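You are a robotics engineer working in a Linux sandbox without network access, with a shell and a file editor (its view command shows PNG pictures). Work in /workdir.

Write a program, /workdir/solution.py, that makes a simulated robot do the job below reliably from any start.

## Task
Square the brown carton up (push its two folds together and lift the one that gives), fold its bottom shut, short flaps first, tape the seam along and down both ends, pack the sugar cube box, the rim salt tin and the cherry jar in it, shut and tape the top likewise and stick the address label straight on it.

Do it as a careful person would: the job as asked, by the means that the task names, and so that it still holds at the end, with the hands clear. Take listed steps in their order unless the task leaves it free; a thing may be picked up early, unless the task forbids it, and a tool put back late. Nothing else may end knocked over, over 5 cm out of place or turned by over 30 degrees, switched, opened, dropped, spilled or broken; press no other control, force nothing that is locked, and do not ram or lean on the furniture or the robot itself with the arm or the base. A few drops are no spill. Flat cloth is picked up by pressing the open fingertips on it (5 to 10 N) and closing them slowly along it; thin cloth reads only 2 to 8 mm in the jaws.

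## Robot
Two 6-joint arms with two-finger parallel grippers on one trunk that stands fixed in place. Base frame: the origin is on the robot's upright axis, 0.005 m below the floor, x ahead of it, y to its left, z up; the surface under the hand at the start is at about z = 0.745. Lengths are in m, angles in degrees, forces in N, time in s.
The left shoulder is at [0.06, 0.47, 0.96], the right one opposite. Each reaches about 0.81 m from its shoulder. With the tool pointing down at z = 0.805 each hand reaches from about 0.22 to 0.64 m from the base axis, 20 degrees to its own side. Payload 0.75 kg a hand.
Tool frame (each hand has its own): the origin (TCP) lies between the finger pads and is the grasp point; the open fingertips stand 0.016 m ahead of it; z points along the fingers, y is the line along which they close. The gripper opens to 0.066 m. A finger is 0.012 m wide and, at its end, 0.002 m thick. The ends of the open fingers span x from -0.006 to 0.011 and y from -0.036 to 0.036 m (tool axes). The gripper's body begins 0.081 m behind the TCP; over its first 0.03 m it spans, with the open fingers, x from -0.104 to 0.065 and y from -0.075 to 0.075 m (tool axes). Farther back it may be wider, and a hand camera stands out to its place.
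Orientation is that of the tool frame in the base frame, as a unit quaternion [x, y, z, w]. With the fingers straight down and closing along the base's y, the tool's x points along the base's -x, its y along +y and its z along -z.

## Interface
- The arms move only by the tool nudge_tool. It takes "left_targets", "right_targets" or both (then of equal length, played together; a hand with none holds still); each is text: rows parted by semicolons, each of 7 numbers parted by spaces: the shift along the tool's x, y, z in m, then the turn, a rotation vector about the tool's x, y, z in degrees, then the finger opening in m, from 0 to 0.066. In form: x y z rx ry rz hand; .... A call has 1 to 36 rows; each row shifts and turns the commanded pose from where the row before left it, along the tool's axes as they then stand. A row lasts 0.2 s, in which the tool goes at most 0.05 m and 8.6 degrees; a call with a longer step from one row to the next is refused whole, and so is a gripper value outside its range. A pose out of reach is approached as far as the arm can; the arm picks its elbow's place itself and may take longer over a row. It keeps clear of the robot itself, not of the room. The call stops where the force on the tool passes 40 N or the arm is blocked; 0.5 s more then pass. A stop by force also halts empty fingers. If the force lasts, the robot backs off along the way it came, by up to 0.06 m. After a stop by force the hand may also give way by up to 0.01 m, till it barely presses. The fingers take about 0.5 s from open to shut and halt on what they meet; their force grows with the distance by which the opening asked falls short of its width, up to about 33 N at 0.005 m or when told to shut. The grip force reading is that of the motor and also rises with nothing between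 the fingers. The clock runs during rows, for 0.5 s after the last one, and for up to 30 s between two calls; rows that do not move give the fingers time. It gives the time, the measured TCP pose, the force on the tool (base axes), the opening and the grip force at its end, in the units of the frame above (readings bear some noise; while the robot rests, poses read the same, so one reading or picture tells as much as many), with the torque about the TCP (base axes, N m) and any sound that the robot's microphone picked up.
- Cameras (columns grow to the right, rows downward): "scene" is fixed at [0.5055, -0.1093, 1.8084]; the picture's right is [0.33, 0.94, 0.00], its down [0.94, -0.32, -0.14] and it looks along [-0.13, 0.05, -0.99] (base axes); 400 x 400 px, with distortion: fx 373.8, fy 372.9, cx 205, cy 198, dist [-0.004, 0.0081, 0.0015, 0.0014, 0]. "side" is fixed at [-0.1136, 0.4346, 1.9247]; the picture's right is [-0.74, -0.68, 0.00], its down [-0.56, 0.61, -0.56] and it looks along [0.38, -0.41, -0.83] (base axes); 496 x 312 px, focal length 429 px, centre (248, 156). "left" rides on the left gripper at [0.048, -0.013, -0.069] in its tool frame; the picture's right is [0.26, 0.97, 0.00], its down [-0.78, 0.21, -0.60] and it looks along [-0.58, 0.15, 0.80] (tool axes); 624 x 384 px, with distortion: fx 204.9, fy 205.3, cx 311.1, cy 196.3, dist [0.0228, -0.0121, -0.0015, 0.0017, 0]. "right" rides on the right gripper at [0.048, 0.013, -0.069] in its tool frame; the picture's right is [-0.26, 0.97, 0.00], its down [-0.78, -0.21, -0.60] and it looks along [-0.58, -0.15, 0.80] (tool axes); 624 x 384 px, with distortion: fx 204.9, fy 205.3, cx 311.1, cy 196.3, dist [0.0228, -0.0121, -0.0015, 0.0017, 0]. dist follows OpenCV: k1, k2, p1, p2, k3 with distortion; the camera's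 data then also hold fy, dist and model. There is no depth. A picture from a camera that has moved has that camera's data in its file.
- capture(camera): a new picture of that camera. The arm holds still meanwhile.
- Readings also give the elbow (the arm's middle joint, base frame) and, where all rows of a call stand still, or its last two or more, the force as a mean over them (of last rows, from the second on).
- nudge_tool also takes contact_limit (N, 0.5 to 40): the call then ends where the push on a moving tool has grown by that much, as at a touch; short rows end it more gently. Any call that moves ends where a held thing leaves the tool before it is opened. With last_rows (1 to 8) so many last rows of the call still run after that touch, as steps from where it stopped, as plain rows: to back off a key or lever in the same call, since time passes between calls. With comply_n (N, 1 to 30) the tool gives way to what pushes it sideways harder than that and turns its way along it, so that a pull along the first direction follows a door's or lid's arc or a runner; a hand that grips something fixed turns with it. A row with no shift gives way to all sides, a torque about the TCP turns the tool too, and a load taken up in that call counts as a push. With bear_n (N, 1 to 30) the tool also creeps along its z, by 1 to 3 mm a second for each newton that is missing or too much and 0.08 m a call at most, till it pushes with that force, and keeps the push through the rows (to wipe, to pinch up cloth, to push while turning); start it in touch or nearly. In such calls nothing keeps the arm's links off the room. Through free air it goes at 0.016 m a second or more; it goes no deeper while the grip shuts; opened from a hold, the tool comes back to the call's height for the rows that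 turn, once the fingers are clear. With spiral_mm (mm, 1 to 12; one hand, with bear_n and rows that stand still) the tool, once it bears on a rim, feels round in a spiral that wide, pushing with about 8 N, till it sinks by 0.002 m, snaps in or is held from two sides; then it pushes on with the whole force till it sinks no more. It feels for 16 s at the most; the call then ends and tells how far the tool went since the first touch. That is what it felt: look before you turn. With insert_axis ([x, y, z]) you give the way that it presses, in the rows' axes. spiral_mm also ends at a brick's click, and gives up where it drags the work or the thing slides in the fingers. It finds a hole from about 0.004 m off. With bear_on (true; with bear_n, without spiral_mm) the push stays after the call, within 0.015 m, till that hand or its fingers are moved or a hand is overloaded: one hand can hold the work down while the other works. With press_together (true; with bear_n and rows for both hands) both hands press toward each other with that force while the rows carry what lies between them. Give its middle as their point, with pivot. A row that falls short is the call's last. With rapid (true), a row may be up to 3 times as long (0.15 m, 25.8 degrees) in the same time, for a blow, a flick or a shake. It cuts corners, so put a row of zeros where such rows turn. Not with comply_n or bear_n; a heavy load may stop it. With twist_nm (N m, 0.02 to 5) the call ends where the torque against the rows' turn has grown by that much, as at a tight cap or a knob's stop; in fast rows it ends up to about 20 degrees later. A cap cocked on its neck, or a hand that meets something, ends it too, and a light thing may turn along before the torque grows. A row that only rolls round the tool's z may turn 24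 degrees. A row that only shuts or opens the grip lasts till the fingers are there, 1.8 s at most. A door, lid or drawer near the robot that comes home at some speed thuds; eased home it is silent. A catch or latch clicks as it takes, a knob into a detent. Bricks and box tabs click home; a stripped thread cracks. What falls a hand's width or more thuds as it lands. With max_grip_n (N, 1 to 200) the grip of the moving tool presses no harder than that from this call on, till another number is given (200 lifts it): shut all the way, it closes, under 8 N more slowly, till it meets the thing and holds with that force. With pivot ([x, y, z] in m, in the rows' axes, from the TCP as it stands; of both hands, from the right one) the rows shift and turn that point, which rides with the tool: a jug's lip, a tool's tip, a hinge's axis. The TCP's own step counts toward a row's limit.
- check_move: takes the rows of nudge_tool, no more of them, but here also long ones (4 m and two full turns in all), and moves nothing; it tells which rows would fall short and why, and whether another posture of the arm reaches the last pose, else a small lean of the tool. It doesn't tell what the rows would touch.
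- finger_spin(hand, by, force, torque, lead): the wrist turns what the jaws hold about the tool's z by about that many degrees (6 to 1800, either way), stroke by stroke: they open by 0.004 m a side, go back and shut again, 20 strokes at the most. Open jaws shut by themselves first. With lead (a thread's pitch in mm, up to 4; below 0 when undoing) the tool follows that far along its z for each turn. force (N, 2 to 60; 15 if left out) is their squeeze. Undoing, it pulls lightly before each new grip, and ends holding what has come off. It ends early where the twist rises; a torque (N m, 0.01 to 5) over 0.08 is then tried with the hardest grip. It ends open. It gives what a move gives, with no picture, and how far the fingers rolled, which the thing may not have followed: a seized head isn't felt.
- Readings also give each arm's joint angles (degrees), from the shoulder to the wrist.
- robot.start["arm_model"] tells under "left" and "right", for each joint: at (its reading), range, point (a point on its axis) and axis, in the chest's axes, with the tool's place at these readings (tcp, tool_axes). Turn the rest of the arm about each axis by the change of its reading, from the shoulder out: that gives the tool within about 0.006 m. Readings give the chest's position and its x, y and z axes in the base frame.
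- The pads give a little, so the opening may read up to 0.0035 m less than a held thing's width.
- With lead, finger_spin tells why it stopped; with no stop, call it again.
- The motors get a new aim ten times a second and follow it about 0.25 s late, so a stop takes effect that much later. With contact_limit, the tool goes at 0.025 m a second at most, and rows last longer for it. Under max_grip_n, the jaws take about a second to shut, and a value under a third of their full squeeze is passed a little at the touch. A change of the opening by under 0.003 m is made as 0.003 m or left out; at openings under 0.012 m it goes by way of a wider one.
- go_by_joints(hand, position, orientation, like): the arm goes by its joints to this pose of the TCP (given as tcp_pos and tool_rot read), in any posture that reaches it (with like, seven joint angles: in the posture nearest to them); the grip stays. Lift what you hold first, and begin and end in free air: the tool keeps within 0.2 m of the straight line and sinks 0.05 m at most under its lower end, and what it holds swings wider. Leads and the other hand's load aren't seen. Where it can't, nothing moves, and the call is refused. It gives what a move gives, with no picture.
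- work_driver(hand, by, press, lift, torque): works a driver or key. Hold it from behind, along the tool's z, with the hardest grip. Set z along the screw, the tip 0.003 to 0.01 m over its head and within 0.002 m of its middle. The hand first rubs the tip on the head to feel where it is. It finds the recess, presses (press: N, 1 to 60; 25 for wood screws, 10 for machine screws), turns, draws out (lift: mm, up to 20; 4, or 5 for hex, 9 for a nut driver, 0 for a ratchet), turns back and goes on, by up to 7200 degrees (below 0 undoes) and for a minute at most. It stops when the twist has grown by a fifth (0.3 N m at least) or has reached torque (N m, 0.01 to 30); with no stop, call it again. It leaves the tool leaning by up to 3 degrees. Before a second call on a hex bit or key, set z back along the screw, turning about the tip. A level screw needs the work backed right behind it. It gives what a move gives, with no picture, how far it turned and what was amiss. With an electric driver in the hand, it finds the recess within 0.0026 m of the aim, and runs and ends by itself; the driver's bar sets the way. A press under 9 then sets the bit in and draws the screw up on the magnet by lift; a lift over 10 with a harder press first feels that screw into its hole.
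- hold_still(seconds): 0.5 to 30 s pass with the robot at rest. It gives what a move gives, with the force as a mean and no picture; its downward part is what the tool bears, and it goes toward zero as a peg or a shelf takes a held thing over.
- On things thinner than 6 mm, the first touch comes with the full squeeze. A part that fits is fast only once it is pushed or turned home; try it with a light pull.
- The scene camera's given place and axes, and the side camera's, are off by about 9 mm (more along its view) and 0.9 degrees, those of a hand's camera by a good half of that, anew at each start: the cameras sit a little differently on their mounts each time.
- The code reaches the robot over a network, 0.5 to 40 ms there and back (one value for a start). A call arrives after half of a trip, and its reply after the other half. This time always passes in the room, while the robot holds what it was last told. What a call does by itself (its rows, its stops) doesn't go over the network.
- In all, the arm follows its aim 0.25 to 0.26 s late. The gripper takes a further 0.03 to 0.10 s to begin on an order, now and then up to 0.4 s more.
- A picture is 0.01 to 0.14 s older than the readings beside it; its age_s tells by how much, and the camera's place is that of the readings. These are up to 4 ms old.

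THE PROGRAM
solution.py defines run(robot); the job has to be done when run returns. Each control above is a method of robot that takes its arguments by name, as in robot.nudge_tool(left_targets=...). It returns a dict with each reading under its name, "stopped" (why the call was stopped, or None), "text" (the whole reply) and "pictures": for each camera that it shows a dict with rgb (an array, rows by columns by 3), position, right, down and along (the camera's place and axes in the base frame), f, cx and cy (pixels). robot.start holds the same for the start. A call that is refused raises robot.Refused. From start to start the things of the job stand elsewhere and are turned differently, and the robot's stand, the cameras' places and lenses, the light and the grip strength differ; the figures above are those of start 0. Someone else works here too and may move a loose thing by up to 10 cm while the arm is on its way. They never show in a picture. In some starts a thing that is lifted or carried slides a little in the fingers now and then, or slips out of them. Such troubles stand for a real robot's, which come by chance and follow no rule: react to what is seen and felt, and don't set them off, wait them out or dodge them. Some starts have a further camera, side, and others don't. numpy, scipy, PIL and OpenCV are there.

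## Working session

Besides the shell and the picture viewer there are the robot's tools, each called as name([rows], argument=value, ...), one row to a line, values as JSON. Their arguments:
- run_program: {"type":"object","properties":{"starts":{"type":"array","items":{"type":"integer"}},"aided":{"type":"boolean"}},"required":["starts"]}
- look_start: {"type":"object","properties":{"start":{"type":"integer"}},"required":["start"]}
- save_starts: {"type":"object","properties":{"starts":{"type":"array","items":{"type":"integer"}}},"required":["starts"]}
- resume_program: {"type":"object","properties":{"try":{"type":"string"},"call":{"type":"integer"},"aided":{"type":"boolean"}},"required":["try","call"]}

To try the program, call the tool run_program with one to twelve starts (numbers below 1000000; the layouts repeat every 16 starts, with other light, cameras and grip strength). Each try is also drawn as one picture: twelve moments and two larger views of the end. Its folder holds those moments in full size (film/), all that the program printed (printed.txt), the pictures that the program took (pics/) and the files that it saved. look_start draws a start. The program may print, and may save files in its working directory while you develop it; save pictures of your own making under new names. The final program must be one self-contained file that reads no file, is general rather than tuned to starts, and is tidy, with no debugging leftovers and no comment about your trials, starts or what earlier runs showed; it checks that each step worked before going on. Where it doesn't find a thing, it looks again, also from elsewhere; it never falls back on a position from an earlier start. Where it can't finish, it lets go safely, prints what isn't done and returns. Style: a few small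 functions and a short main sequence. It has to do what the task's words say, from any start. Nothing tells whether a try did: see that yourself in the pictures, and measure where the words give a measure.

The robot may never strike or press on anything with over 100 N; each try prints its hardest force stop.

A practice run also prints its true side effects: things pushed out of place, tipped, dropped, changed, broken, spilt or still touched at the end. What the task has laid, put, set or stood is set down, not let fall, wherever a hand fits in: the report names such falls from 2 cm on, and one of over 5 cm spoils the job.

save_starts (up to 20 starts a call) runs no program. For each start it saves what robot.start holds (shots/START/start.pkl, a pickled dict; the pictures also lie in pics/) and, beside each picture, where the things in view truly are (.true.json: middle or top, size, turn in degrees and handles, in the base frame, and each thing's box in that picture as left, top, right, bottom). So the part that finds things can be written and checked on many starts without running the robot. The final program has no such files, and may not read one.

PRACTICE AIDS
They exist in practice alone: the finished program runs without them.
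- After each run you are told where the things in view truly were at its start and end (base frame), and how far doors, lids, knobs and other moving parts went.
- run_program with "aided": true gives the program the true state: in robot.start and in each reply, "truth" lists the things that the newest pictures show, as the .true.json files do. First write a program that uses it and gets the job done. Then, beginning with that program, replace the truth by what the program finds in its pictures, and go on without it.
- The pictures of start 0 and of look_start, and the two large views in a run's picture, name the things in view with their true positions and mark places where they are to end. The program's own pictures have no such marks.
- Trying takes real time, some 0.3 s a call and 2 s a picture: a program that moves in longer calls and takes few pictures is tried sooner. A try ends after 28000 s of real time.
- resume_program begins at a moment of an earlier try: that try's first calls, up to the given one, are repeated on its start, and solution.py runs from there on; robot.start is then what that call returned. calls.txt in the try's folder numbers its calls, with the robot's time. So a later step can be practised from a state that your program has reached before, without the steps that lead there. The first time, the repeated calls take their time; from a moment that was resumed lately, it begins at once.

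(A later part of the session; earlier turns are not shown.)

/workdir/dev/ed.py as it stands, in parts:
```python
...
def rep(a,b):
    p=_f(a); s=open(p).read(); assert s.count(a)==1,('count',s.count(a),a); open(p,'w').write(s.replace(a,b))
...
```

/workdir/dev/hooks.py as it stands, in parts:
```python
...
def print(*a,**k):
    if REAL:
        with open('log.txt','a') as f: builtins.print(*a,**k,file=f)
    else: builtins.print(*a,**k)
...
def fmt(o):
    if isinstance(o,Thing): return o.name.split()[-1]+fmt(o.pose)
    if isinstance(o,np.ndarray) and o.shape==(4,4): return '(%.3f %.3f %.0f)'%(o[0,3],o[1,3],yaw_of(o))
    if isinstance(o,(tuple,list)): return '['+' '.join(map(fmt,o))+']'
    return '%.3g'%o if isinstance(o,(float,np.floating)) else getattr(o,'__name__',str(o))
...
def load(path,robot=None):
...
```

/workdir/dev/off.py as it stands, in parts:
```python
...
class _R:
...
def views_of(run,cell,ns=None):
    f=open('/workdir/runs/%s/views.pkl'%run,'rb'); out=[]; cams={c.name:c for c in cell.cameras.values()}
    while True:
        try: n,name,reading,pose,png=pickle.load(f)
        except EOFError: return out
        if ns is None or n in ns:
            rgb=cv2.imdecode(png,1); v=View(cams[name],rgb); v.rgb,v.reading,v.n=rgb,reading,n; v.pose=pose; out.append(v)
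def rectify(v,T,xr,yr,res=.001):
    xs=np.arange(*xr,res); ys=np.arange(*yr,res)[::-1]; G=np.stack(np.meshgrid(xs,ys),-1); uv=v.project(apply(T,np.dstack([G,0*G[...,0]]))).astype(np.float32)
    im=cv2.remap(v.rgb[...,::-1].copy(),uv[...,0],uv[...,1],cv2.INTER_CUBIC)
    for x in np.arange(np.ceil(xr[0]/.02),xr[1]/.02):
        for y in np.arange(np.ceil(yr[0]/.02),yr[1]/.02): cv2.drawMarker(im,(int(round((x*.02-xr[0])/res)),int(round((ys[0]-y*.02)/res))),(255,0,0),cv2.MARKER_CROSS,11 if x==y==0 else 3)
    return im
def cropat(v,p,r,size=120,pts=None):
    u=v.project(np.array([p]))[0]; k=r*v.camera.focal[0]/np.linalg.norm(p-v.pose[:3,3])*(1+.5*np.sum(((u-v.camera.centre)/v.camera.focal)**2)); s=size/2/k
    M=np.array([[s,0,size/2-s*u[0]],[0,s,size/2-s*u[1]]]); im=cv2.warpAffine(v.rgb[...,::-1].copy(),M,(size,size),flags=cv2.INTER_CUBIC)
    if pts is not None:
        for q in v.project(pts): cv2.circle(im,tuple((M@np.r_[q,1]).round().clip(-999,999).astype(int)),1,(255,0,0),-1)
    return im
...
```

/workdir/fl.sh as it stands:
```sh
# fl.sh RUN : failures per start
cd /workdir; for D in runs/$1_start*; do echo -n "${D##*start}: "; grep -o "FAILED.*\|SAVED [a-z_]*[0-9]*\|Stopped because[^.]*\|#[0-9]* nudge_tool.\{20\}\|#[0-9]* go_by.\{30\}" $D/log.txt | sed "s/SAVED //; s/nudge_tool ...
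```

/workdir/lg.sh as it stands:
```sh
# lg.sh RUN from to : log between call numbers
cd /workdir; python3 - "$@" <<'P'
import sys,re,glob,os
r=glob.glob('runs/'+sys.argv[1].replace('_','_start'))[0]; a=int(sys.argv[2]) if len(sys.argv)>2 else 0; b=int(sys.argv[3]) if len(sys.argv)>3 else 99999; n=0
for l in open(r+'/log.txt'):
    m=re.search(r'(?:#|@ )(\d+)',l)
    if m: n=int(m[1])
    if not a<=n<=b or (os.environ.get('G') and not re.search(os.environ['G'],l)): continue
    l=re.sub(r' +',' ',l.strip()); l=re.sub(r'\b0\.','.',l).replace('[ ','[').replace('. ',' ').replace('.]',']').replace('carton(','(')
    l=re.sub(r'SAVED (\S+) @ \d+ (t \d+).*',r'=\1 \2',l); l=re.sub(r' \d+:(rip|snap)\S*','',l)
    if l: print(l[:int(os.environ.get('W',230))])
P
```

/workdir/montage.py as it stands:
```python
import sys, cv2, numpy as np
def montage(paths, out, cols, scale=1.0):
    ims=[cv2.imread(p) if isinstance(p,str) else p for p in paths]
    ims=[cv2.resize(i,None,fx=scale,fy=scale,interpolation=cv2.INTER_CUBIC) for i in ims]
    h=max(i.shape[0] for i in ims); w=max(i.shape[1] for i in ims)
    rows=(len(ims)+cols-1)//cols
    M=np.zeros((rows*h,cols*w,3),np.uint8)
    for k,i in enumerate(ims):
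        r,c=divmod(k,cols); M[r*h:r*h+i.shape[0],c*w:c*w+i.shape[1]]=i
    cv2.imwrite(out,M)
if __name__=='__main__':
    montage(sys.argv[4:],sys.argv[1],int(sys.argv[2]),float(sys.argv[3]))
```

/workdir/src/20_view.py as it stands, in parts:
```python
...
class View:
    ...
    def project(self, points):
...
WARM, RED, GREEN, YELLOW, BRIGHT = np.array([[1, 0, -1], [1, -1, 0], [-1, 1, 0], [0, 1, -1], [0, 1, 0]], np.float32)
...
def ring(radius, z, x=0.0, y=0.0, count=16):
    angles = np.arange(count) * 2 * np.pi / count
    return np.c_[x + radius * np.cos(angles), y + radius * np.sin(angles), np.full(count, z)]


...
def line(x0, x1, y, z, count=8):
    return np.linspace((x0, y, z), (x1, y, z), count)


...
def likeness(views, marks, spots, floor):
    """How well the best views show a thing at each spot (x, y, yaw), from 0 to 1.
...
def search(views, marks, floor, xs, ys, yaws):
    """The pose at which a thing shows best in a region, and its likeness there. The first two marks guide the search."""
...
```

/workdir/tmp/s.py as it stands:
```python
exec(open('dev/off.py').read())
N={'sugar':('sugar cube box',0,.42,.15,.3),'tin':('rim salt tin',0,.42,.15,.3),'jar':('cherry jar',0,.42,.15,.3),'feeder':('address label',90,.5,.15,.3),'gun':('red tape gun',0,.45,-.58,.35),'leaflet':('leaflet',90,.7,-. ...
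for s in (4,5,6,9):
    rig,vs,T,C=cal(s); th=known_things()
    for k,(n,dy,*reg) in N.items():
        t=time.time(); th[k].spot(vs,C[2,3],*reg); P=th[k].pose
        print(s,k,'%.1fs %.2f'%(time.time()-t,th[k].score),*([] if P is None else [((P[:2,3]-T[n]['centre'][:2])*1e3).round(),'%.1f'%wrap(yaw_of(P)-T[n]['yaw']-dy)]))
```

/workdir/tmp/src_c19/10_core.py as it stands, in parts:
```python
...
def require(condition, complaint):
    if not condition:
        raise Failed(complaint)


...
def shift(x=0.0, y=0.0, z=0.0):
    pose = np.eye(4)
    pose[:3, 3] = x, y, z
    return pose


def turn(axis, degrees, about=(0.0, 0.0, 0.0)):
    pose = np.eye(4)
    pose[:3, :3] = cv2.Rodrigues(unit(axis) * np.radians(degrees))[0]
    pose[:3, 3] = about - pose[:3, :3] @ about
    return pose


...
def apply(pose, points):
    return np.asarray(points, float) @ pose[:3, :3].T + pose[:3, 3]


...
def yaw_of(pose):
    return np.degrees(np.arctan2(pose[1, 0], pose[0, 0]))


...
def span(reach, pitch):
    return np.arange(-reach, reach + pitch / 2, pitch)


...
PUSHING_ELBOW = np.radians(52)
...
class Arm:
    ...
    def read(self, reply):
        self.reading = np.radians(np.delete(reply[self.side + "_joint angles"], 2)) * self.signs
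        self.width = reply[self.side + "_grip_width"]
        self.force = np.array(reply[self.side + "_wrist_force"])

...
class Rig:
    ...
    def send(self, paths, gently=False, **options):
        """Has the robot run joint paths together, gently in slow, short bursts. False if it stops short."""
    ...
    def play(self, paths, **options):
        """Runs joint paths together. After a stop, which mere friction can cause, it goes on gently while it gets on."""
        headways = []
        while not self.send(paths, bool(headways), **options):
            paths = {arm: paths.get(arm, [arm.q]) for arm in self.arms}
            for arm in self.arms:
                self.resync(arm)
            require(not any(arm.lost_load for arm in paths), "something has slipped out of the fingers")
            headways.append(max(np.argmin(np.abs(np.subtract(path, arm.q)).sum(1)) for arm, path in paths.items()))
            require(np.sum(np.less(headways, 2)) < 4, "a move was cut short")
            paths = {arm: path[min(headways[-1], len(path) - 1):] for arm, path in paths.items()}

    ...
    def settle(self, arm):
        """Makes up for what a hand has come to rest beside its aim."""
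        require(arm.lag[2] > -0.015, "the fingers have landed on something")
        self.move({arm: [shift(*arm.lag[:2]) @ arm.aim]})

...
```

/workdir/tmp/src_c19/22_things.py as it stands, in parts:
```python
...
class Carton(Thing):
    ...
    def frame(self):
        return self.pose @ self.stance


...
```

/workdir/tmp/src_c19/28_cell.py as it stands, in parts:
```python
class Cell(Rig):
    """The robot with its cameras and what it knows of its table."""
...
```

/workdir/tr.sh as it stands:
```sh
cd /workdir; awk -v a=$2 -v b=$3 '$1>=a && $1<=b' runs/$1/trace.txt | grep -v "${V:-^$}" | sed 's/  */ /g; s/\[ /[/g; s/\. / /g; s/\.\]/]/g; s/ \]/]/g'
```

```bash
cd /workdir; ls runs/143_start285/film; grep -a "SAVED" runs/143_start285/log.txt | cut -c1-200 | tail -6; cat > tmp/a.py <<'E'
exec(open('dev/off.py').read())
run='143_start285'
c=load(run+'/return_gun1019',_R())
vs=views_of(run,c,[*range(736,743),*range(925,932),*range(994,1020)]); print([(v.n,v.camera.name) for v in vs])
p=c.carton.frame[:3,3]
ims=[cropat(v,p,.2,280) for v in vs if np.all(np.abs(v.project(np.array([p]))[0]-v.camera.centre)<v.camera.centre*1.1)][:8]
ims+=[0*ims[0]]*(-len(ims)%4)
cv2.imwrite('tmp/a.png',np.vstack([np.hstack(ims[i:i+4]) for i in range(0,len(ims),4)]))
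E
python3 tmp/a.py
```

```text
00_0s.png
01_90s.png
02_177s.png
03_299s.png
04_522s.png
05_700s.png
06_977s.png
07_1185s.png
08_1404s.png
09_1639s.png
10_1826s.png
11_1886s.png
SAVED shut655 @ 655 t 1248 real 2592
SAVED fail714 @ 714 t 1353 real 2839
SAVED fail801 @ 801 t 1507 real 3194
SAVED tape931 @ 931 t 1734 real 3672
SAVED label1000 @ 1000 t 1844 real 3854
SAVED return_gun1019 @ 1019 t 1871 real 3881
[(741, 'right'), (742, 'scene'), (929, 'left'), (930, 'right'), (931, 'scene'), (998, 'left'), (999, 'right'), (1000, 'scene'), (1006, 'right'), (1007, 'scene'), (1012, 'right'), (1019, 'right')]
```

View /workdir/tmp/a.png

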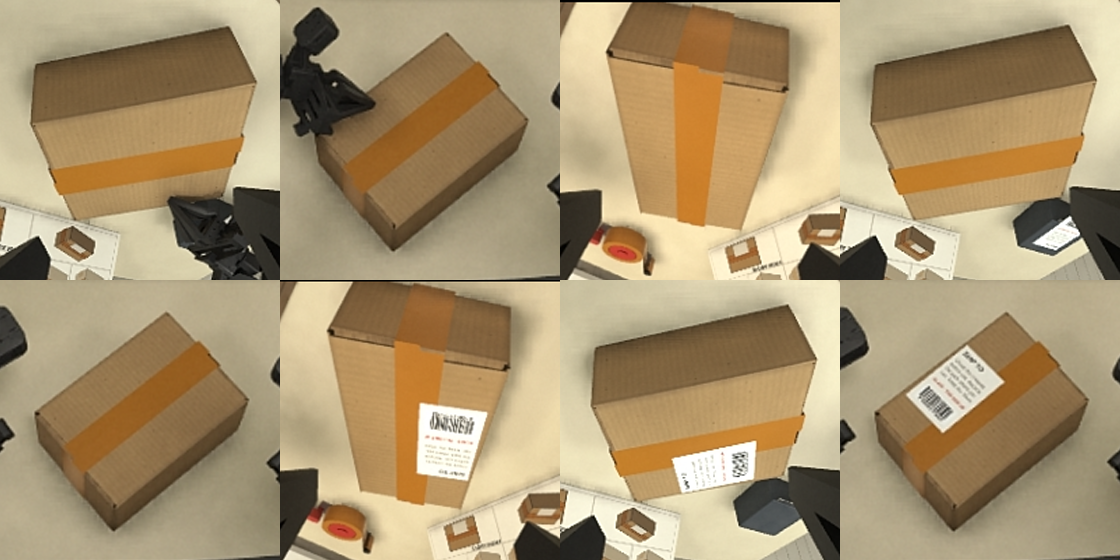

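```bash
cd /workdir; sh e.sh <<'E'
rep("""        headways = []
        while not self.send(paths, bool(headways), **options):""","""        stalls = []
        while not self.send(paths, bool(stalls), **options):""")
rep("""            headways.append(max(np.argmin(np.abs(np.subtract(path, arm.q)).sum(1)) for arm, path in paths.items()))
            require(np.sum(np.less(headways, 2)) < 4, "a move was cut short")
            paths = {arm: path[min(headways[-1], len(path) - 1):] for arm, path in paths.items()}""",
"""            headway = max(np.argmin(np.abs(np.subtract(path, arm.q)).sum(1)) for arm, path in paths.items())
            stalls.append(headway < 1 + all(arm.goal[2] > PUSHING_ELBOW for arm in paths))
            require(sum(stalls) < 4, "a move was cut short")
            paths = {arm: path[min(headway, len(path) - 1):] for arm, path in paths.items()}""")
E
W=170 sh lg.sh 143_294 | grep -a -B14 -A22 "FAILED" | cut -c1-170; sed -n 100,252p src/40_carton.py
```

```text
=tape404 t 745
?work_on_the_carton 6s [(.340 -.205 -90) 1] room 6; plan slide 0s room 15 [(.371 -.208 -52) (.340 -.205 -90) 1 30 25]
#420 felt roll 0 th 92 l[-125 -8 25] f22 r[132 -29 29 130 37 29] f20 lag 8
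#422 felt roll 0 th 92 l[-125 2 23] f15 r[132 -22 29 130 44 29] f18 lag 7
#424 carried roll -0 th 92 l[-125 17 25] f19 r[132 -10 29 130 56 29] f14 lag 8
#434 LOC (.323 -.207 -92) moved (.002 -.017 -2) skew -2 hits [196] err [-2 - 3] yaw .0 roll -0 tilt -.0 th 92 fl 89 89 90 90 | 0 0 0 1
?turn_it_over 0s no; ?work_on_the_carton 6s [(.340 -.205 -90) 1] room 6; plan slide 0s room 15 [(.323 -.207 -92) (.340 -.205 -90) 1 9 45]
#451 felt roll 0 th 92 l[-123 - 28] f23 r[133 -21 27 130 45 26] f14 lag 9
#453 felt roll 0 th 92 l[-123 - 28] f18 r[133 -23 27 130 42 26] f15 lag 9
#455 carried roll -0 th 92 l[-123 -1 28] f20 r[132 -23 27 130 43 26] f15 lag 8
#465 LOC (.339 -.207 -92) moved (.002 -.001 -2) skew -2 hits [212] err [-2 1 3] yaw .3 roll 0 tilt .0 th 92 fl 89 89 90 90 | 0 0 0 ?
?turn_it_over 0s [(.339 -.207 -92)] room 0; plan roll_over 0s room 0 [(.339 -.207 -92) (.339 -.207 -92) [0 -.017] .02 0 90]
#482 felt roll -0 th 92 l[-122 1 -18] f24 r[125 -11 -15 125 11 -15] f19 lag 7
#484 felt roll -0 th 92 l[-123 2 -18] f19 r[124 -12 -15 124 11 -15] f16 lag 7
FAILED the right arm does not reach ['turn_upright', 'perform', 'roll_over', 'carry', 'move', 'move', 'trace']
#485 err [-2 2 10] yaw -.5 roll -0 tilt 1.7 th 92 fl 89 89 90 90 | 0 0 0 ?
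=fail485 t 881
#502 LOC (.336 -.212 -92) moved (.005 -.002 1) skew -2 hits [226] err [-2 2 3] yaw -.2 roll -0 tilt .0 th 92 fl 89 89 90 90 | 0 0 0 ?
?turn_it_over 0s no; ?work_on_the_carton 6s [(.340 -.205 -90) 1] room 6; ?turn_it_over 0s [(.336 -.212 -92)] room 2; plan roll_over 0s room 2 [(.336 -.212 -92) (.336 -.21
#519 felt roll -0 th 92 l[-123  -19] f23 r[125 -11 -15 125 12 -15] f18 lag 7
#521 felt roll -0 th 92 l[-123  -18] f18 r[124 -10 -15 124 12 -15] f16 lag 7
#524 carried roll 180 th 92 l[-123 4 -10] f22 r[123 -5 -9 123 18 -9] f11 lag 6
#534 LOC (.344 -.214 -90) moved (.001 .008 1) skew 2 hits [228, 158] err [-1 1 -81] yaw .1 roll -180 tilt -.0 th 92 fl 89 89 90 90 | 0 0 0 1
shows .08
=turn_upright534 t 977
?move_good 0s no; plan move_it_away 0s room 12 [(.300 .060 90)]
plan remove 0s room 13 [move_good box(.270 .153 -134) (.300 .060 -90) 0 180 90]
spot box .93 (.272 .153 -134) [ ] 0
#551 left box [ 1 3] yaw 0 w 59.9 65.8
plan move_good 0s room 12 [box(.300 .060 -90) (.344 -.215 -90) 1 180 76 .23]
spot box .86 (.300 .059 -90) [-1 -1] 0
#572 left box [ 3 1] yaw 0 w 59.9 59.9
#581 LOC (.344 -.214 -90) moved (-.000 -.000 -0) skew 2 hits [222] err [-1 1 2] yaw .2 roll -180 tilt -.0 th 92 fl 89 89 ? 90 | 0 0 0 1
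=pack_one581 t 1069
?move_good 0s no; plan move_it_away 0s room 12 [(.300 .030 0)]
plan remove 0s room 15 [move_good tin(.366 .333 0) (.300 .030 0) 0 0 90]
spot tin .87 (.365 .334 0) [-3 -1]
    for angle, lead in zip(range(52, 117, 8), (0, 3, 5, 5, 5, 5, 4, 2, 0)):
        stage = between(flat, end, (angle - 52) / 64)
        goals = {left: at_left_wall(stage, angle), right: astride_fold(stage, angle + lead)}
        rig.move({arm: [shift(*arm.lag[:2]) @ goal] for arm, goal in goals.items()}, step=0.007, degrees=3.5)
    bend_past_square(rig, end)
    return end @ shift(-x) @ turn(Z, -90)


def lay_out(cell):
    """Brings the flat carton to where both hands have room to open it. Gives the way to open it there."""
    flat, things, aways = cell.carton, cell.besides(cell.carton), (0.03, 0.06, 0.09, 0.12)

    def holds(end):
        return itertools.product([flat], [end], (0.009, 0.035, 0.06, 0.09), (0, 15, 28), (77, 98), (0, -0.035, 0.035))

    def open_the_carton(rig, end, away):
        open_flat(rig, end, 0, away)
        rig.also(slide_flat, holds(end))

    for least in (0.006, 0.001, -0.003, -0.006):
        cell.locate(flat)
        way = possible(cell, open_flat, itertools.product([flat.pose], (0, -0.025, 0.025), aways), things, least)
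        if way:
            return way
        end, _ = make_room(cell, open_the_carton, itertools.product(work_places(flat, (5, 15, -5)), aways[1:3]))
        perform(cell, slide_flat, holds(end), things)
        flat.pose = end
    raise Failed("the flat carton does not slide")


def square_up(cell):
    """Opens the flat carton into a tube that lies on its side."""
    flat = cell.carton
    tube = cell.locate(Carton(open_flat(cell, *lay_out(cell)), 90, UNFOLDED, UNFOLDED), flat)
    require(tube is not flat and abs(tube.skew) < 22, "the carton did not open")


def carry(rig, holds, frames, grips, squeeze):
    """Presses the carton between the hands and takes it through some frames, taking up at the second what it has given.

    `holds` gives the hands' routes at a gap from it."""
    left, right = rig.arms
    left.grip, right.grip = grips
    rig.enter(holds(frames, 0.024))
    gap, free = 0.007, np.inf
    for frame, count in zip(frames, (21, 7)):
        along = frame[:3, 0]
        rig.move(holds([frame], gap), step=0.007, degrees=4)
        free = rig.feel({left: 0.001 * along, right: -0.001 * along}, count, squeeze, free)
        gap = (right.aim - holds([frame], 0)[right][0])[:3, 3] @ along
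    rig.move(holds(frames[2:], gap), step=0.007, degrees=4)
    rig.move(holds(frames[-1:], 0.028), step=0.007)


def roll_over(rig, carton, goal, spot, high, aside, level=45):
    """Lifts the carton between the fingertips, rolls it over a little aside of `goal` and sets it down as that.

    The end walls are held at a spot (y, z). Both hands roll with the carton; the left is level at the roll so named."""
    left, right = rig.arms
    rig.stand(apply(goal.pose, goal.corners * 0.6))
    rolls = [Carton(shift(y=aside) @ goal.pose, angle, *carton.ends) for angle in np.linspace(carton.roll, goal.roll, 13)]
    stages = [(carton, 0), (carton, 0.012), (carton, high), (rolls[0], high),
              *((stage, 0.018) for stage in (*rolls, goal)), (goal, -0.001)]
    frames = [shift(z=lift) @ stage.frame for stage, lift in stages]
    for frame in (between(*frames[2:4], 0.5), *frames[3:]):
        rig.fill(apply(frame @ inverse(carton.stance), carton.points), 0.004)

    def holds(frames, gap):
        half = np.array([LONG + gap, 0.0008 * carton.skew, 0])
        middle = np.r_[np.radians(carton.skew) * spot[0], spot]
        rolled = [frame @ tips(middle + half, 180, 0, 180) for frame in frames]
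        return {left: [tips(apply(frame, middle - half), yaw_of(frame), 8, roll_of(frame @ turn(X, -level)))
                       for frame in frames],
                right: [pose @ turn(Y, -8 * pose[2, 0], (0, 0, 0.016)) for pose in rolled]}

    carry(rig, holds, frames, *((0, 0.022), 0.0075) if SHUT in carton.ends else ((0, OPEN), 0.0065))


def slide(rig, carton, end, corner, dip, aslant):
    """Slides the standing carton over the table, held by its end walls, or by two corners once it is upright."""
    left, right = rig.arms
    route = [between(carton.pose, end, share) for share in np.linspace(0, 1, 5)]
    rig.stand(apply(end, carton.corners * 0.6))
    rig.fill(np.vstack([apply(pose, carton.points) for pose in route[1:]]))
    diagonal = turn(Z, -np.degrees(np.arctan2(corner * WIDE, LONG)))

    def by_walls(frames, gap):
        return {left: [frame @ tips((-LONG - gap, 0, 0.03), 0, dip) for frame in frames],
                right: [frame @ tips((LONG + gap + 0.006, 0, 0.03), 0, 112) for frame in frames]}

    def by_corners(frames, gap):
        def astride(yaw, dip):
            point = (-LONG, corner * WIDE, 0.03) + OPEN / 2 * heading(corner * (yaw - 90))
            return shift(-gap) @ inverse(diagonal) @ tips(point, -corner * yaw, dip)

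        return {left: [frame @ astride(aslant, dip) for frame in frames],
                right: [frame @ turn(Z, 180) @ astride(aslant, 57 - aslant / 2) for frame in frames]}

    middles = [shift(z=carton.stance[2, 3]) @ pose for pose in route]
    if carton.ends[0] == SHUT:
        carry(rig, by_corners, [middle @ diagonal for middle in middles], (OPEN, OPEN), 0.008)
    else:
        carry(rig, by_walls, middles, (0, OPEN), 0.007 if SHUT in carton.ends else 0.0035)


def work_places(carton, yaws):
    """Places for the carton between the two arms, the handiest first."""
    return around(place(0.38, -0.18, carton.pose[2, 3], yaws[0]), np.arange(-0.06, 0.13, 0.02), span(0.125, 0.025),
                  np.subtract(yaws, yaws[0]))


def stand_on_end(cell):
    """Stands the tube up with its bottom flaps on top."""
    def stand_it_up(rig, carton, goal, *way):
        room_to_crease(rig, goal)
        roll_over(rig, carton, goal, *way)

    carton = cell.carton
    goals = [Carton(pose, 0, *carton.ends) for pose in work_places(carton, ACROSS)]
    way = make_room(cell, stand_it_up, itertools.product([carton], goals, [(0.012, 0.03)], (0.02, 0.09), (0, -0.05)))
    roll_over(cell, *way)
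    require(cell.locate(way[1], carton) is way[1], "the carton did not roll over")


def which_side(cell, carton):
    """Tells on which side a taped carton lies, by where the tape comes down its left end wall."""
    view = next(view for view in cell.views if view.camera.arm is cell.left)
    tail = grid([-LONG], span(0.012, 0.006), (0.03, 0.038, 0.046))

    def warmth(lying):
        return np.nansum((sample(view.tone, view.project(apply(lying.frame, tail))) - view.camera.card) @ WARM)

    other = Carton(carton.pose @ shift(y=(UNFOLDED - SHUT) * np.sign(carton.roll)), -carton.roll, *carton.ends)
    return max(carton, other, key=warmth)


def turn_upright(cell):
    """Rolls the carton over onto its taped bottom."""
    def ways(carton):
        return [(carton, Carton(carton.pose, 180 * side, *carton.ends), (0, -0.017), 0.02, aside, level * side)
                for level, aside, side in itertools.product((90, 145), (0, -0.04), (1, -1)) if side * carton.roll >= 0]

    def turn_it_over(rig, carton):
        room_to_crease(rig, Carton(carton.pose, 0, SHUT, UNFOLDED))
        rig.also(roll_over, ways(carton))

    if cell.carton.roll:
        cell.carton = which_side(cell, cell.carton)
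    carton = bring_carton(cell, ACROSS, turn_it_over)
    _, goal, *_ = perform(cell, roll_over, ways(carton), cell.besides(carton))
    carton = cell.locate(*(Carton(goal.pose, roll, *goal.ends) for roll in (0, 90)))
    require(not carton.roll and not cell.shows(TAPED), "the carton did not roll over")
    cell.carton = Carton(carton.pose, 0, SHUT, UNFOLDED)
```

```bash
cd /workdir; for r in runs/1[0-4]*_start*; do [ -f $r/log.txt ] && grep -aq "SAVED survey" $r/log.txt && { echo -n "."; grep -a "FAILED.*\(slipped\|does not hold\)" $r/log.txt | sed "s/FAILED//; s/'//g; s/, /,/g; s/perform,//; s/,play.*//; s/something has //; s/of the fingers//" | cut -c1-120 | sed "s|^|${r:5}|"; }; done; cat src/70_label.py; sed -n 75,190p src/45_flaps.py
```

```text
.....100_start3 the hand does not hold the rim salt tin [pack_all,pack,move_away,remove,move_good,holds,require]
....102_start21 slipped out  [pack_all,pack,move_away,remove,move_good,move
102_start21 the hand does not hold the rim salt tin [pack_all,pack,move_away,remove,move_good,holds,require]
.....102_start29 slipped out  [tape,take_gun,move
102_start29 slipped out  [pack_all,pack,move_away,remove,move_good,move
102_start29 slipped out  [pack_all,pack,move_good,move
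......105_start27 the hand does not hold the cherry jar [pack_all,pack,move_away,remove,h,move_good,holds,require]
.................114_start21 slipped out  [pack_all,pack,move_away,remove,h,move_good,move,move
....114_start31 the hand does not hold the sugar cube box [pack_all,pack,h,move_good,holds,require]
....115_start0 slipped out  [pack_all,pack,h,move_good,move,move
..115_start15 the hand does not hold the rim salt tin [pack_all,pack,h,move_good,holds,require]
...115_start37 the hand does not hold the sugar cube box [pack_all,pack,move_away,remove,h,move_good,holds,require]
115_start37 slipped out  [tape,put_back,descend
.115_start41 the hand does not hold the sugar cube box [pack_all,pack,h,move_good,holds,require]
115_start41 the hand does not hold the sugar cube box [pack_all,pack,h,move_good,holds,require]
115_start41 the hand does not hold the sugar cube box [pack_all,pack,h,move_good,holds,require]
.115_start6 the hand does not hold the rim salt tin [pack_all,pack,h,move_good,holds,require]
....116_start20 the hand does not hold the sugar cube box [pack_one,pack,move_away,remove,h,move_good,holds,require]
..116_start27 the tape gun has slipped in the fingers [tape,take_gun,h,check_gun,require]
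116_start27 the tape gun has slipped in the fingers [tape,take_gun,h,check_gun,require]
................117_start220 the hand does not hold the rim salt tin [pack_one,pack,move_away,remove,h,move_good,holds,require]
..117_start223 the hand does not hold the cherry jar [pack_one,pack,h,move_good,holds,require]
.117_start28 the hand does not hold the sugar cube box [pack_one,pack,h,move_good,holds,require]
.......120_start229 slipped out  [pack_one,pack,h,move_good,move,move
...120_start232 the hand does not hold the cherry jar [pack_one,pack,h,move_good,holds,require]
..120_start236 the hand does not hold the sugar cube box [pack_one,pack,move_away,remove,h,move_good,holds,require]
....135_start246 the hand does not hold the sugar cube box [pack_one,pack,h,move_good,holds,require]
135_start246 slipped out  [pack_one,pack,move_away,remove,h,move_good,move,move
...135_start254 slipped out  [tape,put_back,descend
..135_start256 slipped out  [pack_one,pack,h,move_good,move,move
..135_start263 slipped out  [pack_one,pack,move_away,remove,h,move_good,move,move
.135_start264 slipped out  [pack_one,pack,h,move_good,move,move
.135_start266 the hand does not hold the sugar cube box [pack_one,pack,h,move_good,holds,require]
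.........142_start275 slipped out  [tape,take_gun,move,move
142_start275 the tape gun has slipped in the fingers [tape,take_gun,h,check_gun,require]
..142_start277 slipped out  [tape,run_tape,enter,descend,rise
...........143_start289 the hand does not hold the rim salt tin [pack_one,pack,move_away,remove,h,move_good,holds,require]
..

# ---------------------------------------------------------------- the label

LABEL = shift(-0.01, 0.04, SHUT)
LABELLED = [(*border(-0.067, 0.047, 0.002, 0.078, SHUT, 0.006), -WARM, 0.2)] * 2


def stick_label(rig, feeder, carton, roll):
    """Peels the label off its feeder with the left hand, and dabs it down on the carton with the right."""
    left, right = rig.arms
    pinch, spot = tips([-0.04, 0, 0.073], 0, 20, roll), carton.frame @ LABEL
    lay = [spot @ tips([x, 0, z], 0, 20, roll) for x, z in ((-0.02, 0.1), (-0.02, 0.055), (-0.034, 0.03), (-0.039, 0.012))]

    def dab(x):
        press = spot @ tips([x, 0, 0], 180, 80)
        rig.move({right: [shift(z=0.015) @ right.aim, shift(z=0.015) @ press, press]}, step=0.008)
        rig.bear(right, 8)
        rig.bear(right, 0)

    left.grip, right.grip = OPEN, 0.04
    rig.enter({left: [feeder.pose @ tips([-0.06, 0, 0.19], 0, 55, roll)]})
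    rig.confirm(left, feeder)
    left.grip = 0.024
    approach = [feeder.pose @ shift(z=z) @ pinch @ shift(z=-back) for z, back in ((0.03, 0.05), (0, 0.04), (0, 0))]
    rig.enter({left: approach + lay}, feeder.pose[2, 3] + 0.24)
    for pose in approach[1:]:
        rig.move({left: [pose]}, step=0.008)
        rig.avoid(left, carton)
    rig.jaws(left, 0)
    peel = (0, 0.015), (-0.02, 0.03), (-0.03, 0.08), (-0.03, 0.14)
    rig.move({left: [feeder.pose @ shift(x, 0, z) @ pinch for x, z in peel]}, step=0.006)
    rig.enter({right: [spot @ tips([x, 0, z], 180, 80) for x, z in ((0.09, 0.06), (0.047, 0), (-0.05, 0))]})
    rig.move({left: lay[:1]}, step=0.02)
    rig.move({left: lay[1:]}, step=0.006)
    for x in (0.047, 0.033, 0.019):
        dab(x)
    rig.jaws(left, 0.012)
    rig.move({left: [spot @ tips([x, 0, z], 0, 20, roll) for x, z in ((-0.08, 0.014), (-0.16, 0.05))]}, step=0.007)
    for x in (0.005, -0.009, -0.023, -0.037, -0.051):
        dab(x)
    rig.rise(left, right)


def label(cell):
    def ways(carton):
        return [(feeder, carton, roll) for roll in (90, -90)]

    def room_to_label(rig, carton):
        rig.also(stick_label, ways(carton), [thing for thing in rig.things if thing is not feeder])

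    feeder = cell.things["feeder"]
    if not cell.shows(LABELLED):
        carton = bring_carton(cell, ASLANT, room_to_label)
        perform(cell, stick_label, ways(carton), cell.besides(feeder, carton))
        cell.locate(carton)
        require(cell.shows(LABELLED), "the label is not in its place")
    rig.move({right: wedge[2:]})
    rig.move({left: pinch[6:]}, step=0.008, degrees=4)
    press_front_flap(rig, frame, -0.07)
    rig.jaws(left, 0.02)
    rig.move({left: [left.aim @ shift(z=-0.07)]})
    press_back_flap(rig, frame)


def bring_carton(cell, yaws, work):
    """Slides the carton to the handiest place at one of these angles with room for some work on it, unless it has that.

    If one slide does not get it there, it is taken half of the way first."""
    carton = cell.carton

    def ways(end, share):
        return [(carton, between(carton.pose, end, share), corner, dip, aslant)
                for corner in (1, -1) for dip, aslant in ((9, 45), (35, 45), (9, 25), (30, 25), (45, 30), (45, 18))]

    def work_on_the_carton(rig, end, share):
        rig.fill(apply(end, carton.points))
        work(rig, carton.at(end))
        rig.also(slide, ways(end, share))

    for least, worth in ((0.005, (0.015, 5)), (0.001, (0.008, 3)), *[(-0.003, (0.004, 2))] * 3):
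        turned = min(yaws) - 6 < yaw_of(carton.pose) < max(yaws) + 6
        if turned and possible(cell, work, [(carton,)], cell.besides(carton), least):
            return carton
        try:
            end, share = make_room(cell, work_on_the_carton, itertools.product(work_places(carton, yaws), [1]))
        except Cramped:
            end, share = make_room(cell, work_on_the_carton, itertools.product(work_places(carton, yaws), [0.5]))
        if np.any(np.greater(apart(carton.pose, end), worth)):
            _, carton.pose, *_ = perform(cell, slide, ways(end, share), cell.besides(carton))
            cell.locate(carton)
        elif least < 0:
            return carton
    raise Cramped("the carton does not slide to where there is room")


def creasings(carton):
    """The options for each pass over the short flaps. An untaped carton gets a gentle one first."""
    passes = ((30, (90, -90)), (110, [0]))[SHUT in carton.ends:]
    return [[(carton.frame, fold, roll) for roll in rolls] for fold, rolls in passes]


def room_to_crease(rig, carton):
    """Counts the room for creasing a carton that may come to stand a little turned."""
    for yaw in (4, -4):
        for options in creasings(carton.at(carton.pose @ turn(Z, yaw)))[::-1]:
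            rig.also(crease_short_flaps, options)


def crease(cell):
    """Folds the short flaps at the carton's upper end."""
    carton = cell.carton
    for i in range(len(creasings(carton))):
        if not possible(cell, crease_short_flaps, creasings(carton)[i], cell.besides(carton), -0.001):
            bring_carton(cell, ACROSS, room_to_crease)
        perform(cell, crease_short_flaps, creasings(carton)[i], cell.besides(carton))
        cell.locate(carton)


def tapings(carton):
    return itertools.product([carton.frame], (118, 106), (0, 15, 30))


def room_to_tape(rig, *way):
    """Counts the room for taping with a gun that may droop in the fingers."""
    for droop in (18, 0):
        hold_gun(rig.right, inverse(GUN_GRASP) @ turn(Y, droop, GUN_PADS))
        run_tape(rig, *way)


def place_for_taping(cell):
    """Brings the carton to where it can be shut, and taped even if the shutting shifts it a little."""
    def close(rig, carton):
        fold_long_flaps(rig, carton.frame)
        for stray in (np.eye(4), place(0.004, 0.012, 0, 4)):
            room_to_tape(rig, carton.frame @ stray, 106, 15)

    bring_carton(cell, ASLANT, close)


def shut(cell):
    """Folds the long flaps down; the left hand stays on them."""
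    carton = cell.carton
    fold_long_flaps(cell, carton.frame)
    cell.locate(Carton(carton.pose, 0, carton.ends[0], SHUT), arms=[cell.right])


def flaps_down(left):
    """Whether the left hand bears on flaps that lie flat."""
    return left.push.any() and -0.012 < left.lag[2] < 0.009


def tape(cell):
    """Tapes the seam. Unless the flaps are held down where that can be done, the carton is first placed and shut anew."""
    carton, gun = cell.carton, cell.things["gun"]
    if not (flaps_down(cell.left) and possible(cell, room_to_tape, tapings(carton), cell.besides(carton, gun), -0.004)):
        cell.let_go(cell.left)
        cell.locate(carton)
        if cell.shows(TAPED):
            return
        place_for_taping(cell)
        press_front_flap(cell, carton.frame, 0.05)
        press_back_flap(cell, carton.frame)
        cell.locate(carton, arms=[cell.right])
        require(flaps_down(cell.left), "the flaps do not go down")
    free(cell, gun, take_gun, lambda moved: [(moved,)])
    take_gun(cell, gun)
    perform(cell, run_tape, tapings(carton), cell.besides(carton, gun))
    cell.put_back(cell.right)
    cell.locate(carton)
    require(cell.shows(TAPED), "the tape is not on the seam")
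```

```bash
cd /workdir; for r in 115_37 135_254; do W=150 sh lg.sh $r | grep -a -B2 -A9 "slipped out" | cut -c1-150; echo; ls runs/${r/_/_start}/views.pkl; done; grep -ah "the held thing left" runs/0[6-9]*_start*/log.txt | wc -l
```

```text
#819 run_ta l[-1 - -6] err [ -6 -3] yaw -.0 roll 180 tilt -.0 th 92 fl ? 89 ? ? | 90 90 90 90
#822 nudge_tool stopped in row 9 (right hand): the held thing left the tool; the commanded pose is now the measured one heard: thud
FAILED something has slipped out of the fingers ['tape', 'put_back', 'descend', 'play', 'play', 'require']
#825 err [ -6 -3] yaw -.0 roll 180 tilt -.0 th 92 fl ? 89 ? ? | 90 90 90 90 822:thud
=fail825 t 1466
#836 LOC (.391 -.201 -55) moved (.002 -.001 0) skew 2 hits [126] err [-1 -5 -3] yaw -.3 roll 180 tilt -.0 th 92 fl ? 89 ? ? | 90 90 90 90
shows .99
=tape836 t 1484
shows .25
?room_to_label 0s [(.391 -.201 -55)] room 11; plan stick_label 0s room 11 [feeder(.568 .076 22) (.391 -.201 -55) -90]
spot feeder .86 (.567 .074 22) [1 2] 1
#905 LOC (.391 -.201 -54) moved (-.000 -.000 0) skew 3 hits [166] err [-1 -5 -3] yaw -.6 roll 180 tilt .0 th 92 fl ? ? ? ? | 89 89 90 90

runs/115_start37/views.pkl
#325 run_ta l[-1 -1 -6] err [- -3 -2] yaw .4 roll -0 tilt -.0 th 92 fl 90 90 90 90 | 0 ? ? 0
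#328 nudge_tool stopped in row 8 (right hand): the held thing left the tool; the commanded pose is now the measured one heard: thud, thud, thud
FAILED something has slipped out of the fingers ['tape', 'put_back', 'descend', 'play', 'play', 'require']
#331 err [- -3 -2] yaw .5 roll 0 tilt -.0 th 92 fl 90 90 90 90 | 0 ? 1 0 328:thud
=fail331 t 585
#342 LOC (.386 -.183 -44) moved (.003 -.000 0) skew -1 hits [158] err [-3 -2 -2] yaw .3 roll 0 tilt -.0 th 92 fl 90 90 90 90 | 0 ? 1 0
#355 LOC (.385 -.184 -44) moved (-.000 -.001 1) skew -1 hits [224] err [-3 -1 -2] yaw -.2 roll 0 tilt -.0 th 92 fl 90 90 90 90 | 0 ? 1 0
shows 1.00
=tape355 t 622
?work_on_the_carton 11s [(.360 -.130 -82) 1] room 10; plan slide 0s room 15 [(.385 -.184 -44) (.360 -.130 -82) 1 9 45]
#371 felt roll 0 th 92 l[-121 -2 33] f20 r[133 -24 32 131 41 32] f25 lag 6
#373 felt roll 0 th 92 l[-122 -1 29] f12 r[134 -24 32 132 41 31] f21 lag 7

runs/135_start254/views.pkl
0
```

```bash
cd /workdir; G="spot gun|FAILED|SAVED re" W=150 sh lg.sh 115_37 825 | grep -ao "spot gun[^;]*\|FAILED[^[]*\|=ret.*"; echo;  G="spot gun|FAILED|SAVED re" W=250 sh lg.sh 135_254 331 | grep -ao "spot gun[^;]*\|FAILED[^[]*\|=ret.*"; sh tr.sh 115_start37 820 826 | cut -c1-120; sh tr.sh 135_start254 326 331 | cut -c1-120; cat > tmp/a.py <<'E'
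exec(open('dev/off.py').read())
c=load('142_start277/fail461',_R())
vs=views_of('142_start277',c,[347,360,366,373,385,391,397,*range(400,462)]); print([(v.n,v.camera.name[0]) for v in vs])
vs=[v for v in vs if v.n in (347,373,397)]
ims=[v.rgb[...,::-1] for v in vs]
ims.append(cv2.resize(rectify(vs[0],shift(z=c.gun_home[2,3]),(0.2,1.05),(-.95,-.43),.00136),(624,384)))
cv2.imwrite('tmp/a.png',np.vstack([np.hstack(ims[:2]),np.hstack(ims[2:])]))
E
python3 tmp/a.py
```

```text
=return_gun905 t 1592

FAILED the fingers have landed on something 
FAILED the cherry jar has been moved 
spot gun .00 NO
spot gun .04 NO
spot gun .05 NO
spot gun .05 NO
FAILED the tape gun is not to be seen 
spot gun .00 NO
spot gun .04 NO
spot gun .05 NO
spot gun .05 NO
FAILED the tape gun is not to be seen 
spot gun .00 NO
spot gun .04 NO
spot gun .05 NO
spot gun .05 NO
FAILED the tape gun is not to be seen 
spot gun .00 NO
spot gun .04 NO
spot gun .05 NO
spot gun .05 NO
FAILED the tape gun is not to be seen 
spot gun .00 NO
spot gun .04 NO
spot gun .05 NO
spot gun .06 NO
FAILED the tape gun is not to be seen 
820 rise l[427 -97 901] e[-0.9 0.6 -5.9] f[15 -18 -7] w0.0 r[416 -244 1159] e[0.2 -1 -0.8] f[2 1 -14] w21.6
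821 swing l[427 -97 901] e[-0.9 0.6 -5.9] f[15 -18 -7] w0.0 r[637 -663 1161] e[-0.5 -1.5 1.4] f[-15 10 -12] w21.6
824 descend r[644 -665 949] e[0.7 0.4 0.8] f[9 -6 -1] w0.0
826 jaws r[644 -664 949] e[0.9 0.6 0.9] f[11 -6 1] w20.1
326 rise l[401 -75 994] e[-0.9 -0.1 -6.3] f[13 -16 -4] w0.0 r[416 -216 1200] e[0.3 1.1 -0.7] f[-11 -8 -17] w22.4
327 swing l[401 -75 994] e[-0.9 -0.1 -6.3] f[11 -16 -4] w0.0 r[353 -546 1170] e[-1.1 1 -2.1] f[10 -7 2] w21.7
330 descend r[363 -552 983] e[0.3 -0.4 0.8] f[0 0 -3] w0.0
[(347, 'r'), (360, 'r'), (366, 'r'), (373, 'r'), (385, 'r'), (391, 'r'), (397, 'r'), (409, 'r'), (410, 's'), (415, 'r'), (421, 'r'), (422, 's'), (428, 'r'), (429, 's'), (440, 'r'), (441, 's'), (446, 'r'), (452, 'r'), (453, 's'), (459, 'r'), (460, 's')]
```

View /workdir/tmp/a.png

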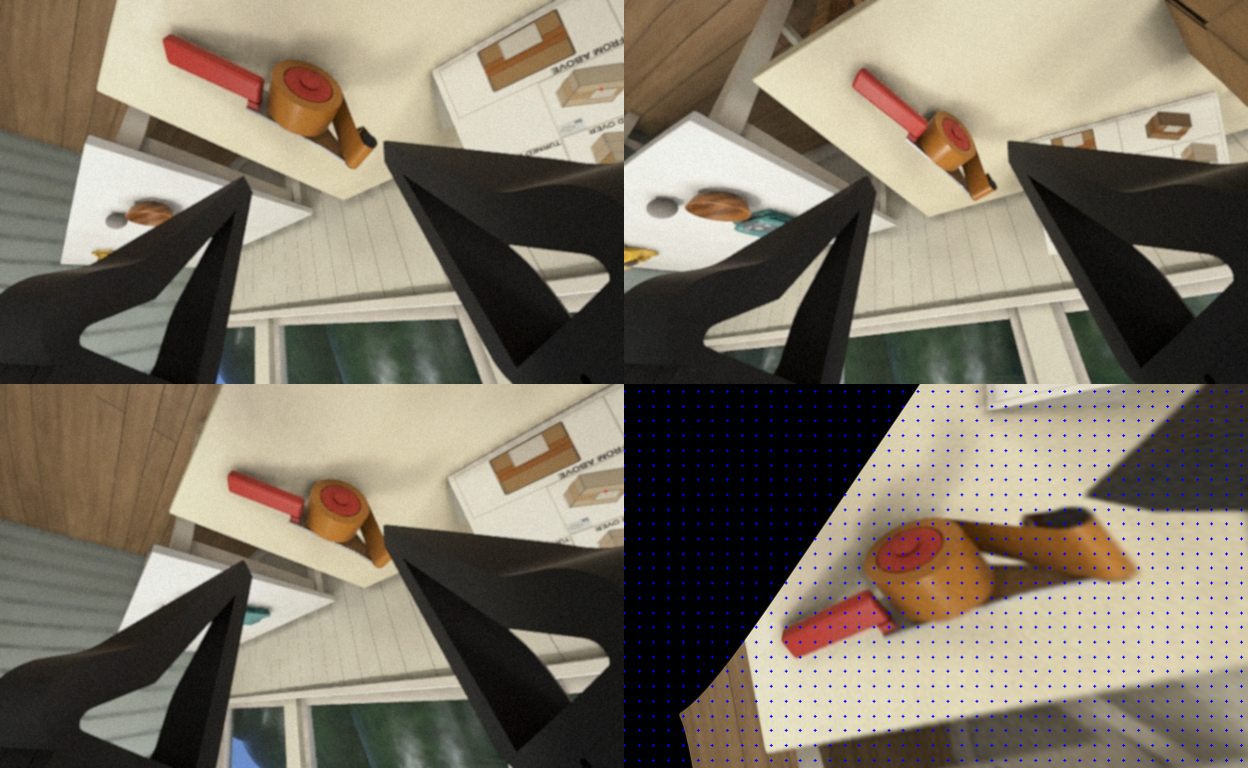

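```bash
cd /workdir; ls runs/135_start254/fail*; ls runs/115_start37/film | tail -2; cat > tmp/a.py <<'E'
exec(open('dev/off.py').read())
c=Cell(_R(14))
vs=views_of('135_start254',c,range(800,2000)); print([(v.n,v.camera.name[0]) for v in vs][-12:])
ims=[v.rgb[...,::-1] for v in vs if v.camera.name=='right'][-2:]
f=sorted(glob.glob('runs/115_start37/film/*'))[-1]; im=cv2.imread(f); print(im.shape)
ims.append(cv2.resize(im,(int(384*im.shape[1]/im.shape[0]),384)))
cv2.imwrite('tmp/a.png',cv2.resize(np.hstack(ims),None,fx=.8,fy=.8,interpolation=cv2.INTER_AREA))
E
python3 tmp/a.py
```

```text
runs/135_start254/fail331.pkl
runs/135_start254/fail548.pkl
runs/135_start254/fail580.pkl
runs/135_start254/fail764.pkl
runs/135_start254/fail803.pkl
runs/135_start254/fail842.pkl
runs/135_start254/fail881.pkl
runs/135_start254/fail920.pkl
10_1484s.png
11_1607s.png
[(873, 's'), (879, 'r'), (880, 's'), (891, 'r'), (892, 's'), (898, 'r'), (904, 'r'), (905, 's'), (911, 'r'), (912, 's'), (918, 'r'), (919, 's')]
(400, 640, 3)
```

View /workdir/tmp/a.png

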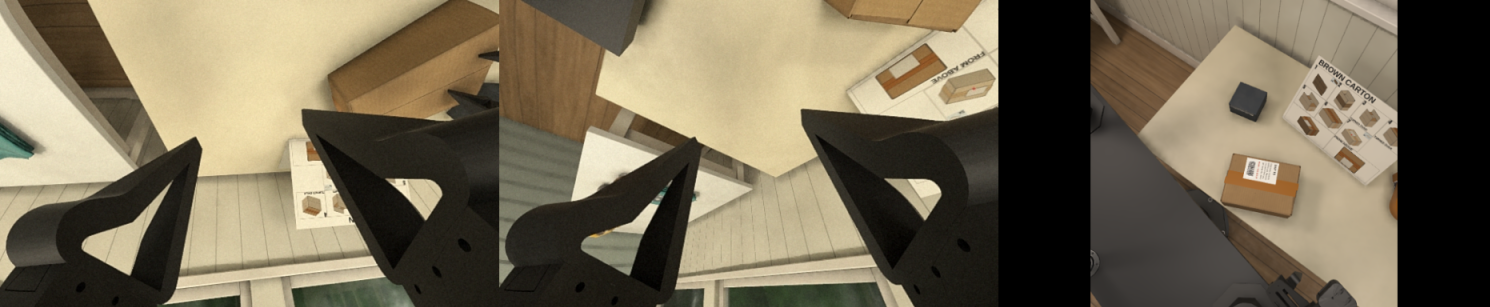

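```bash
cd /workdir; sed -n 28,104p src/10_core.py | grep -A3 "^def " | grep -v "^$\|^--" | cut -c1-130 | head -60; cat > tmp/a.py <<'E'
exec(open('dev/off.py').read())
c=load('142_start277/fail461',_R()); z=c.gun_home[2,3]
vs=views_of('142_start277',c,[347,348,360,366,373,397,415]); [v.settle() for v in vs]
def mk(pitch):
    S=shift(.033,-.019,.055)@turn(Y,-pitch)@turn(X,-90)@shift(-.033,-.008,-.029)
    h=apply(S,line(-.145,-.04,-.03,.029)); top=apply(S,ring(.05,.029,.036,.008)[10:15])
    hub=[apply(S,ring(r,.054,.036,.008)) for r in (.03,.044)]
    return S,[(np.r_[h,h],np.r_[h-.045*Y,h+.045*Y],RED,.35),(np.r_[top,top],np.r_[top-.045*Y,top+.1*Y],WARM,.5),(*hub,RED-YELLOW,.5),(h-.011*Y,h-.022*Y,RED,.35)]
for pitch in (10,16,22,28):
    S,m=mk(pitch); P,s=search(vs,m,z,.55+span(.2,.015),-.66+span(.2,.015),np.arange(-90,91,8)); sp=np.array([[*P[:2,3],yaw_of(P)]])
    print(pitch,fmt(P),'%.2f'%s,[round(float(likeness([v],m,sp,z)[0]),2) for v in vs])
S,m=mk(22); P,s=search(vs,m,z,.55+span(.2,.015),-.66+span(.2,.015),np.arange(-90,91,8))
pts=apply(P,np.vstack([a for a,b,*_ in m]+[apply(S,[(.14,-.051,.054),(.14,-.051,.004)])]))
ims=[cropat(v,apply(P,[0,0,.05]),.17,250,pts) for v in vs[:6]]
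cv2.imwrite('tmp/a.png',np.hstack(ims))
E
python3 tmp/a.py
```

```text
def unit(v):
    return np.asarray(v, float) / np.linalg.norm(v)
def shift(x=0.0, y=0.0, z=0.0):
    pose = np.eye(4)
    pose[:3, 3] = x, y, z
    return pose
def turn(axis, degrees, about=(0.0, 0.0, 0.0)):
    pose = np.eye(4)
    pose[:3, :3] = cv2.Rodrigues(unit(axis) * np.radians(degrees))[0]
    pose[:3, 3] = about - pose[:3, :3] @ about
def twist(six):
    """The pose given by a shift and a rotation vector."""
    pose = shift(*six[:3])
    pose[:3, :3] = cv2.Rodrigues(np.array(six[3:], float))[0]
def place(x, y, z, yaw):
    return shift(x, y, z) @ turn(Z, yaw)
def inverse(pose):
    return np.linalg.inv(pose)
def apply(pose, points):
    return np.asarray(points, float) @ pose[:3, :3].T + pose[:3, 3]
def rotvec(pose):
    return Rotation.from_matrix(pose[:3, :3]).as_rotvec()
def yaw_of(pose):
    return np.degrees(np.arctan2(pose[1, 0], pose[0, 0]))
def roll_of(pose):
    return np.degrees(np.arctan2(pose[2, 1], pose[2, 2]))
def heading(yaw, dip=0.0):
    """Unit vector with this bearing that points so many degrees below level."""
    yaw, dip = np.radians([yaw, dip])
    return np.array([np.cos(yaw) * np.cos(dip), np.sin(yaw) * np.cos(dip), -np.sin(dip)])
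def tool(point, yaw, dip, roll=0.0):
    """Tool pose whose fingers point along heading(yaw, dip); at roll 0 they close level."""
    return shift(*point) @ turn(Z, yaw) @ turn(Y, 90 + dip) @ turn(Z, roll)
def tips(point, yaw, dip, roll=0.0):
    """As tool, but the point is where the fingertips end."""
    return tool(point, yaw, dip, roll) @ shift(z=-0.016)
def between(a, b, share):
    pose = a @ twist(np.r_[0, 0, 0, rotvec(inverse(a) @ b) * share])
    pose[:3, 3] = a[:3, 3] + share * (b[:3, 3] - a[:3, 3])
    return pose
def alike(pose, other):
    """A level pose, turned half round if that brings it nearer to another."""
10 (0.522 -0.658 28) 0.90 [0.89, 0.0, 0.0, 0.92, 0.65, 0.9, 0.0]
16 (0.524 -0.661 33) 0.95 [0.91, 0.0, 0.08, 0.96, 0.83, 0.96, 0.07]
22 (0.523 -0.665 38) 0.97 [0.97, 0.0, 0.3, 0.97, 0.92, 0.98, 0.32]
28 (0.523 -0.669 44) 0.97 [0.97, 0.0, 0.24, 0.96, 0.89, 0.97, 0.24]
```

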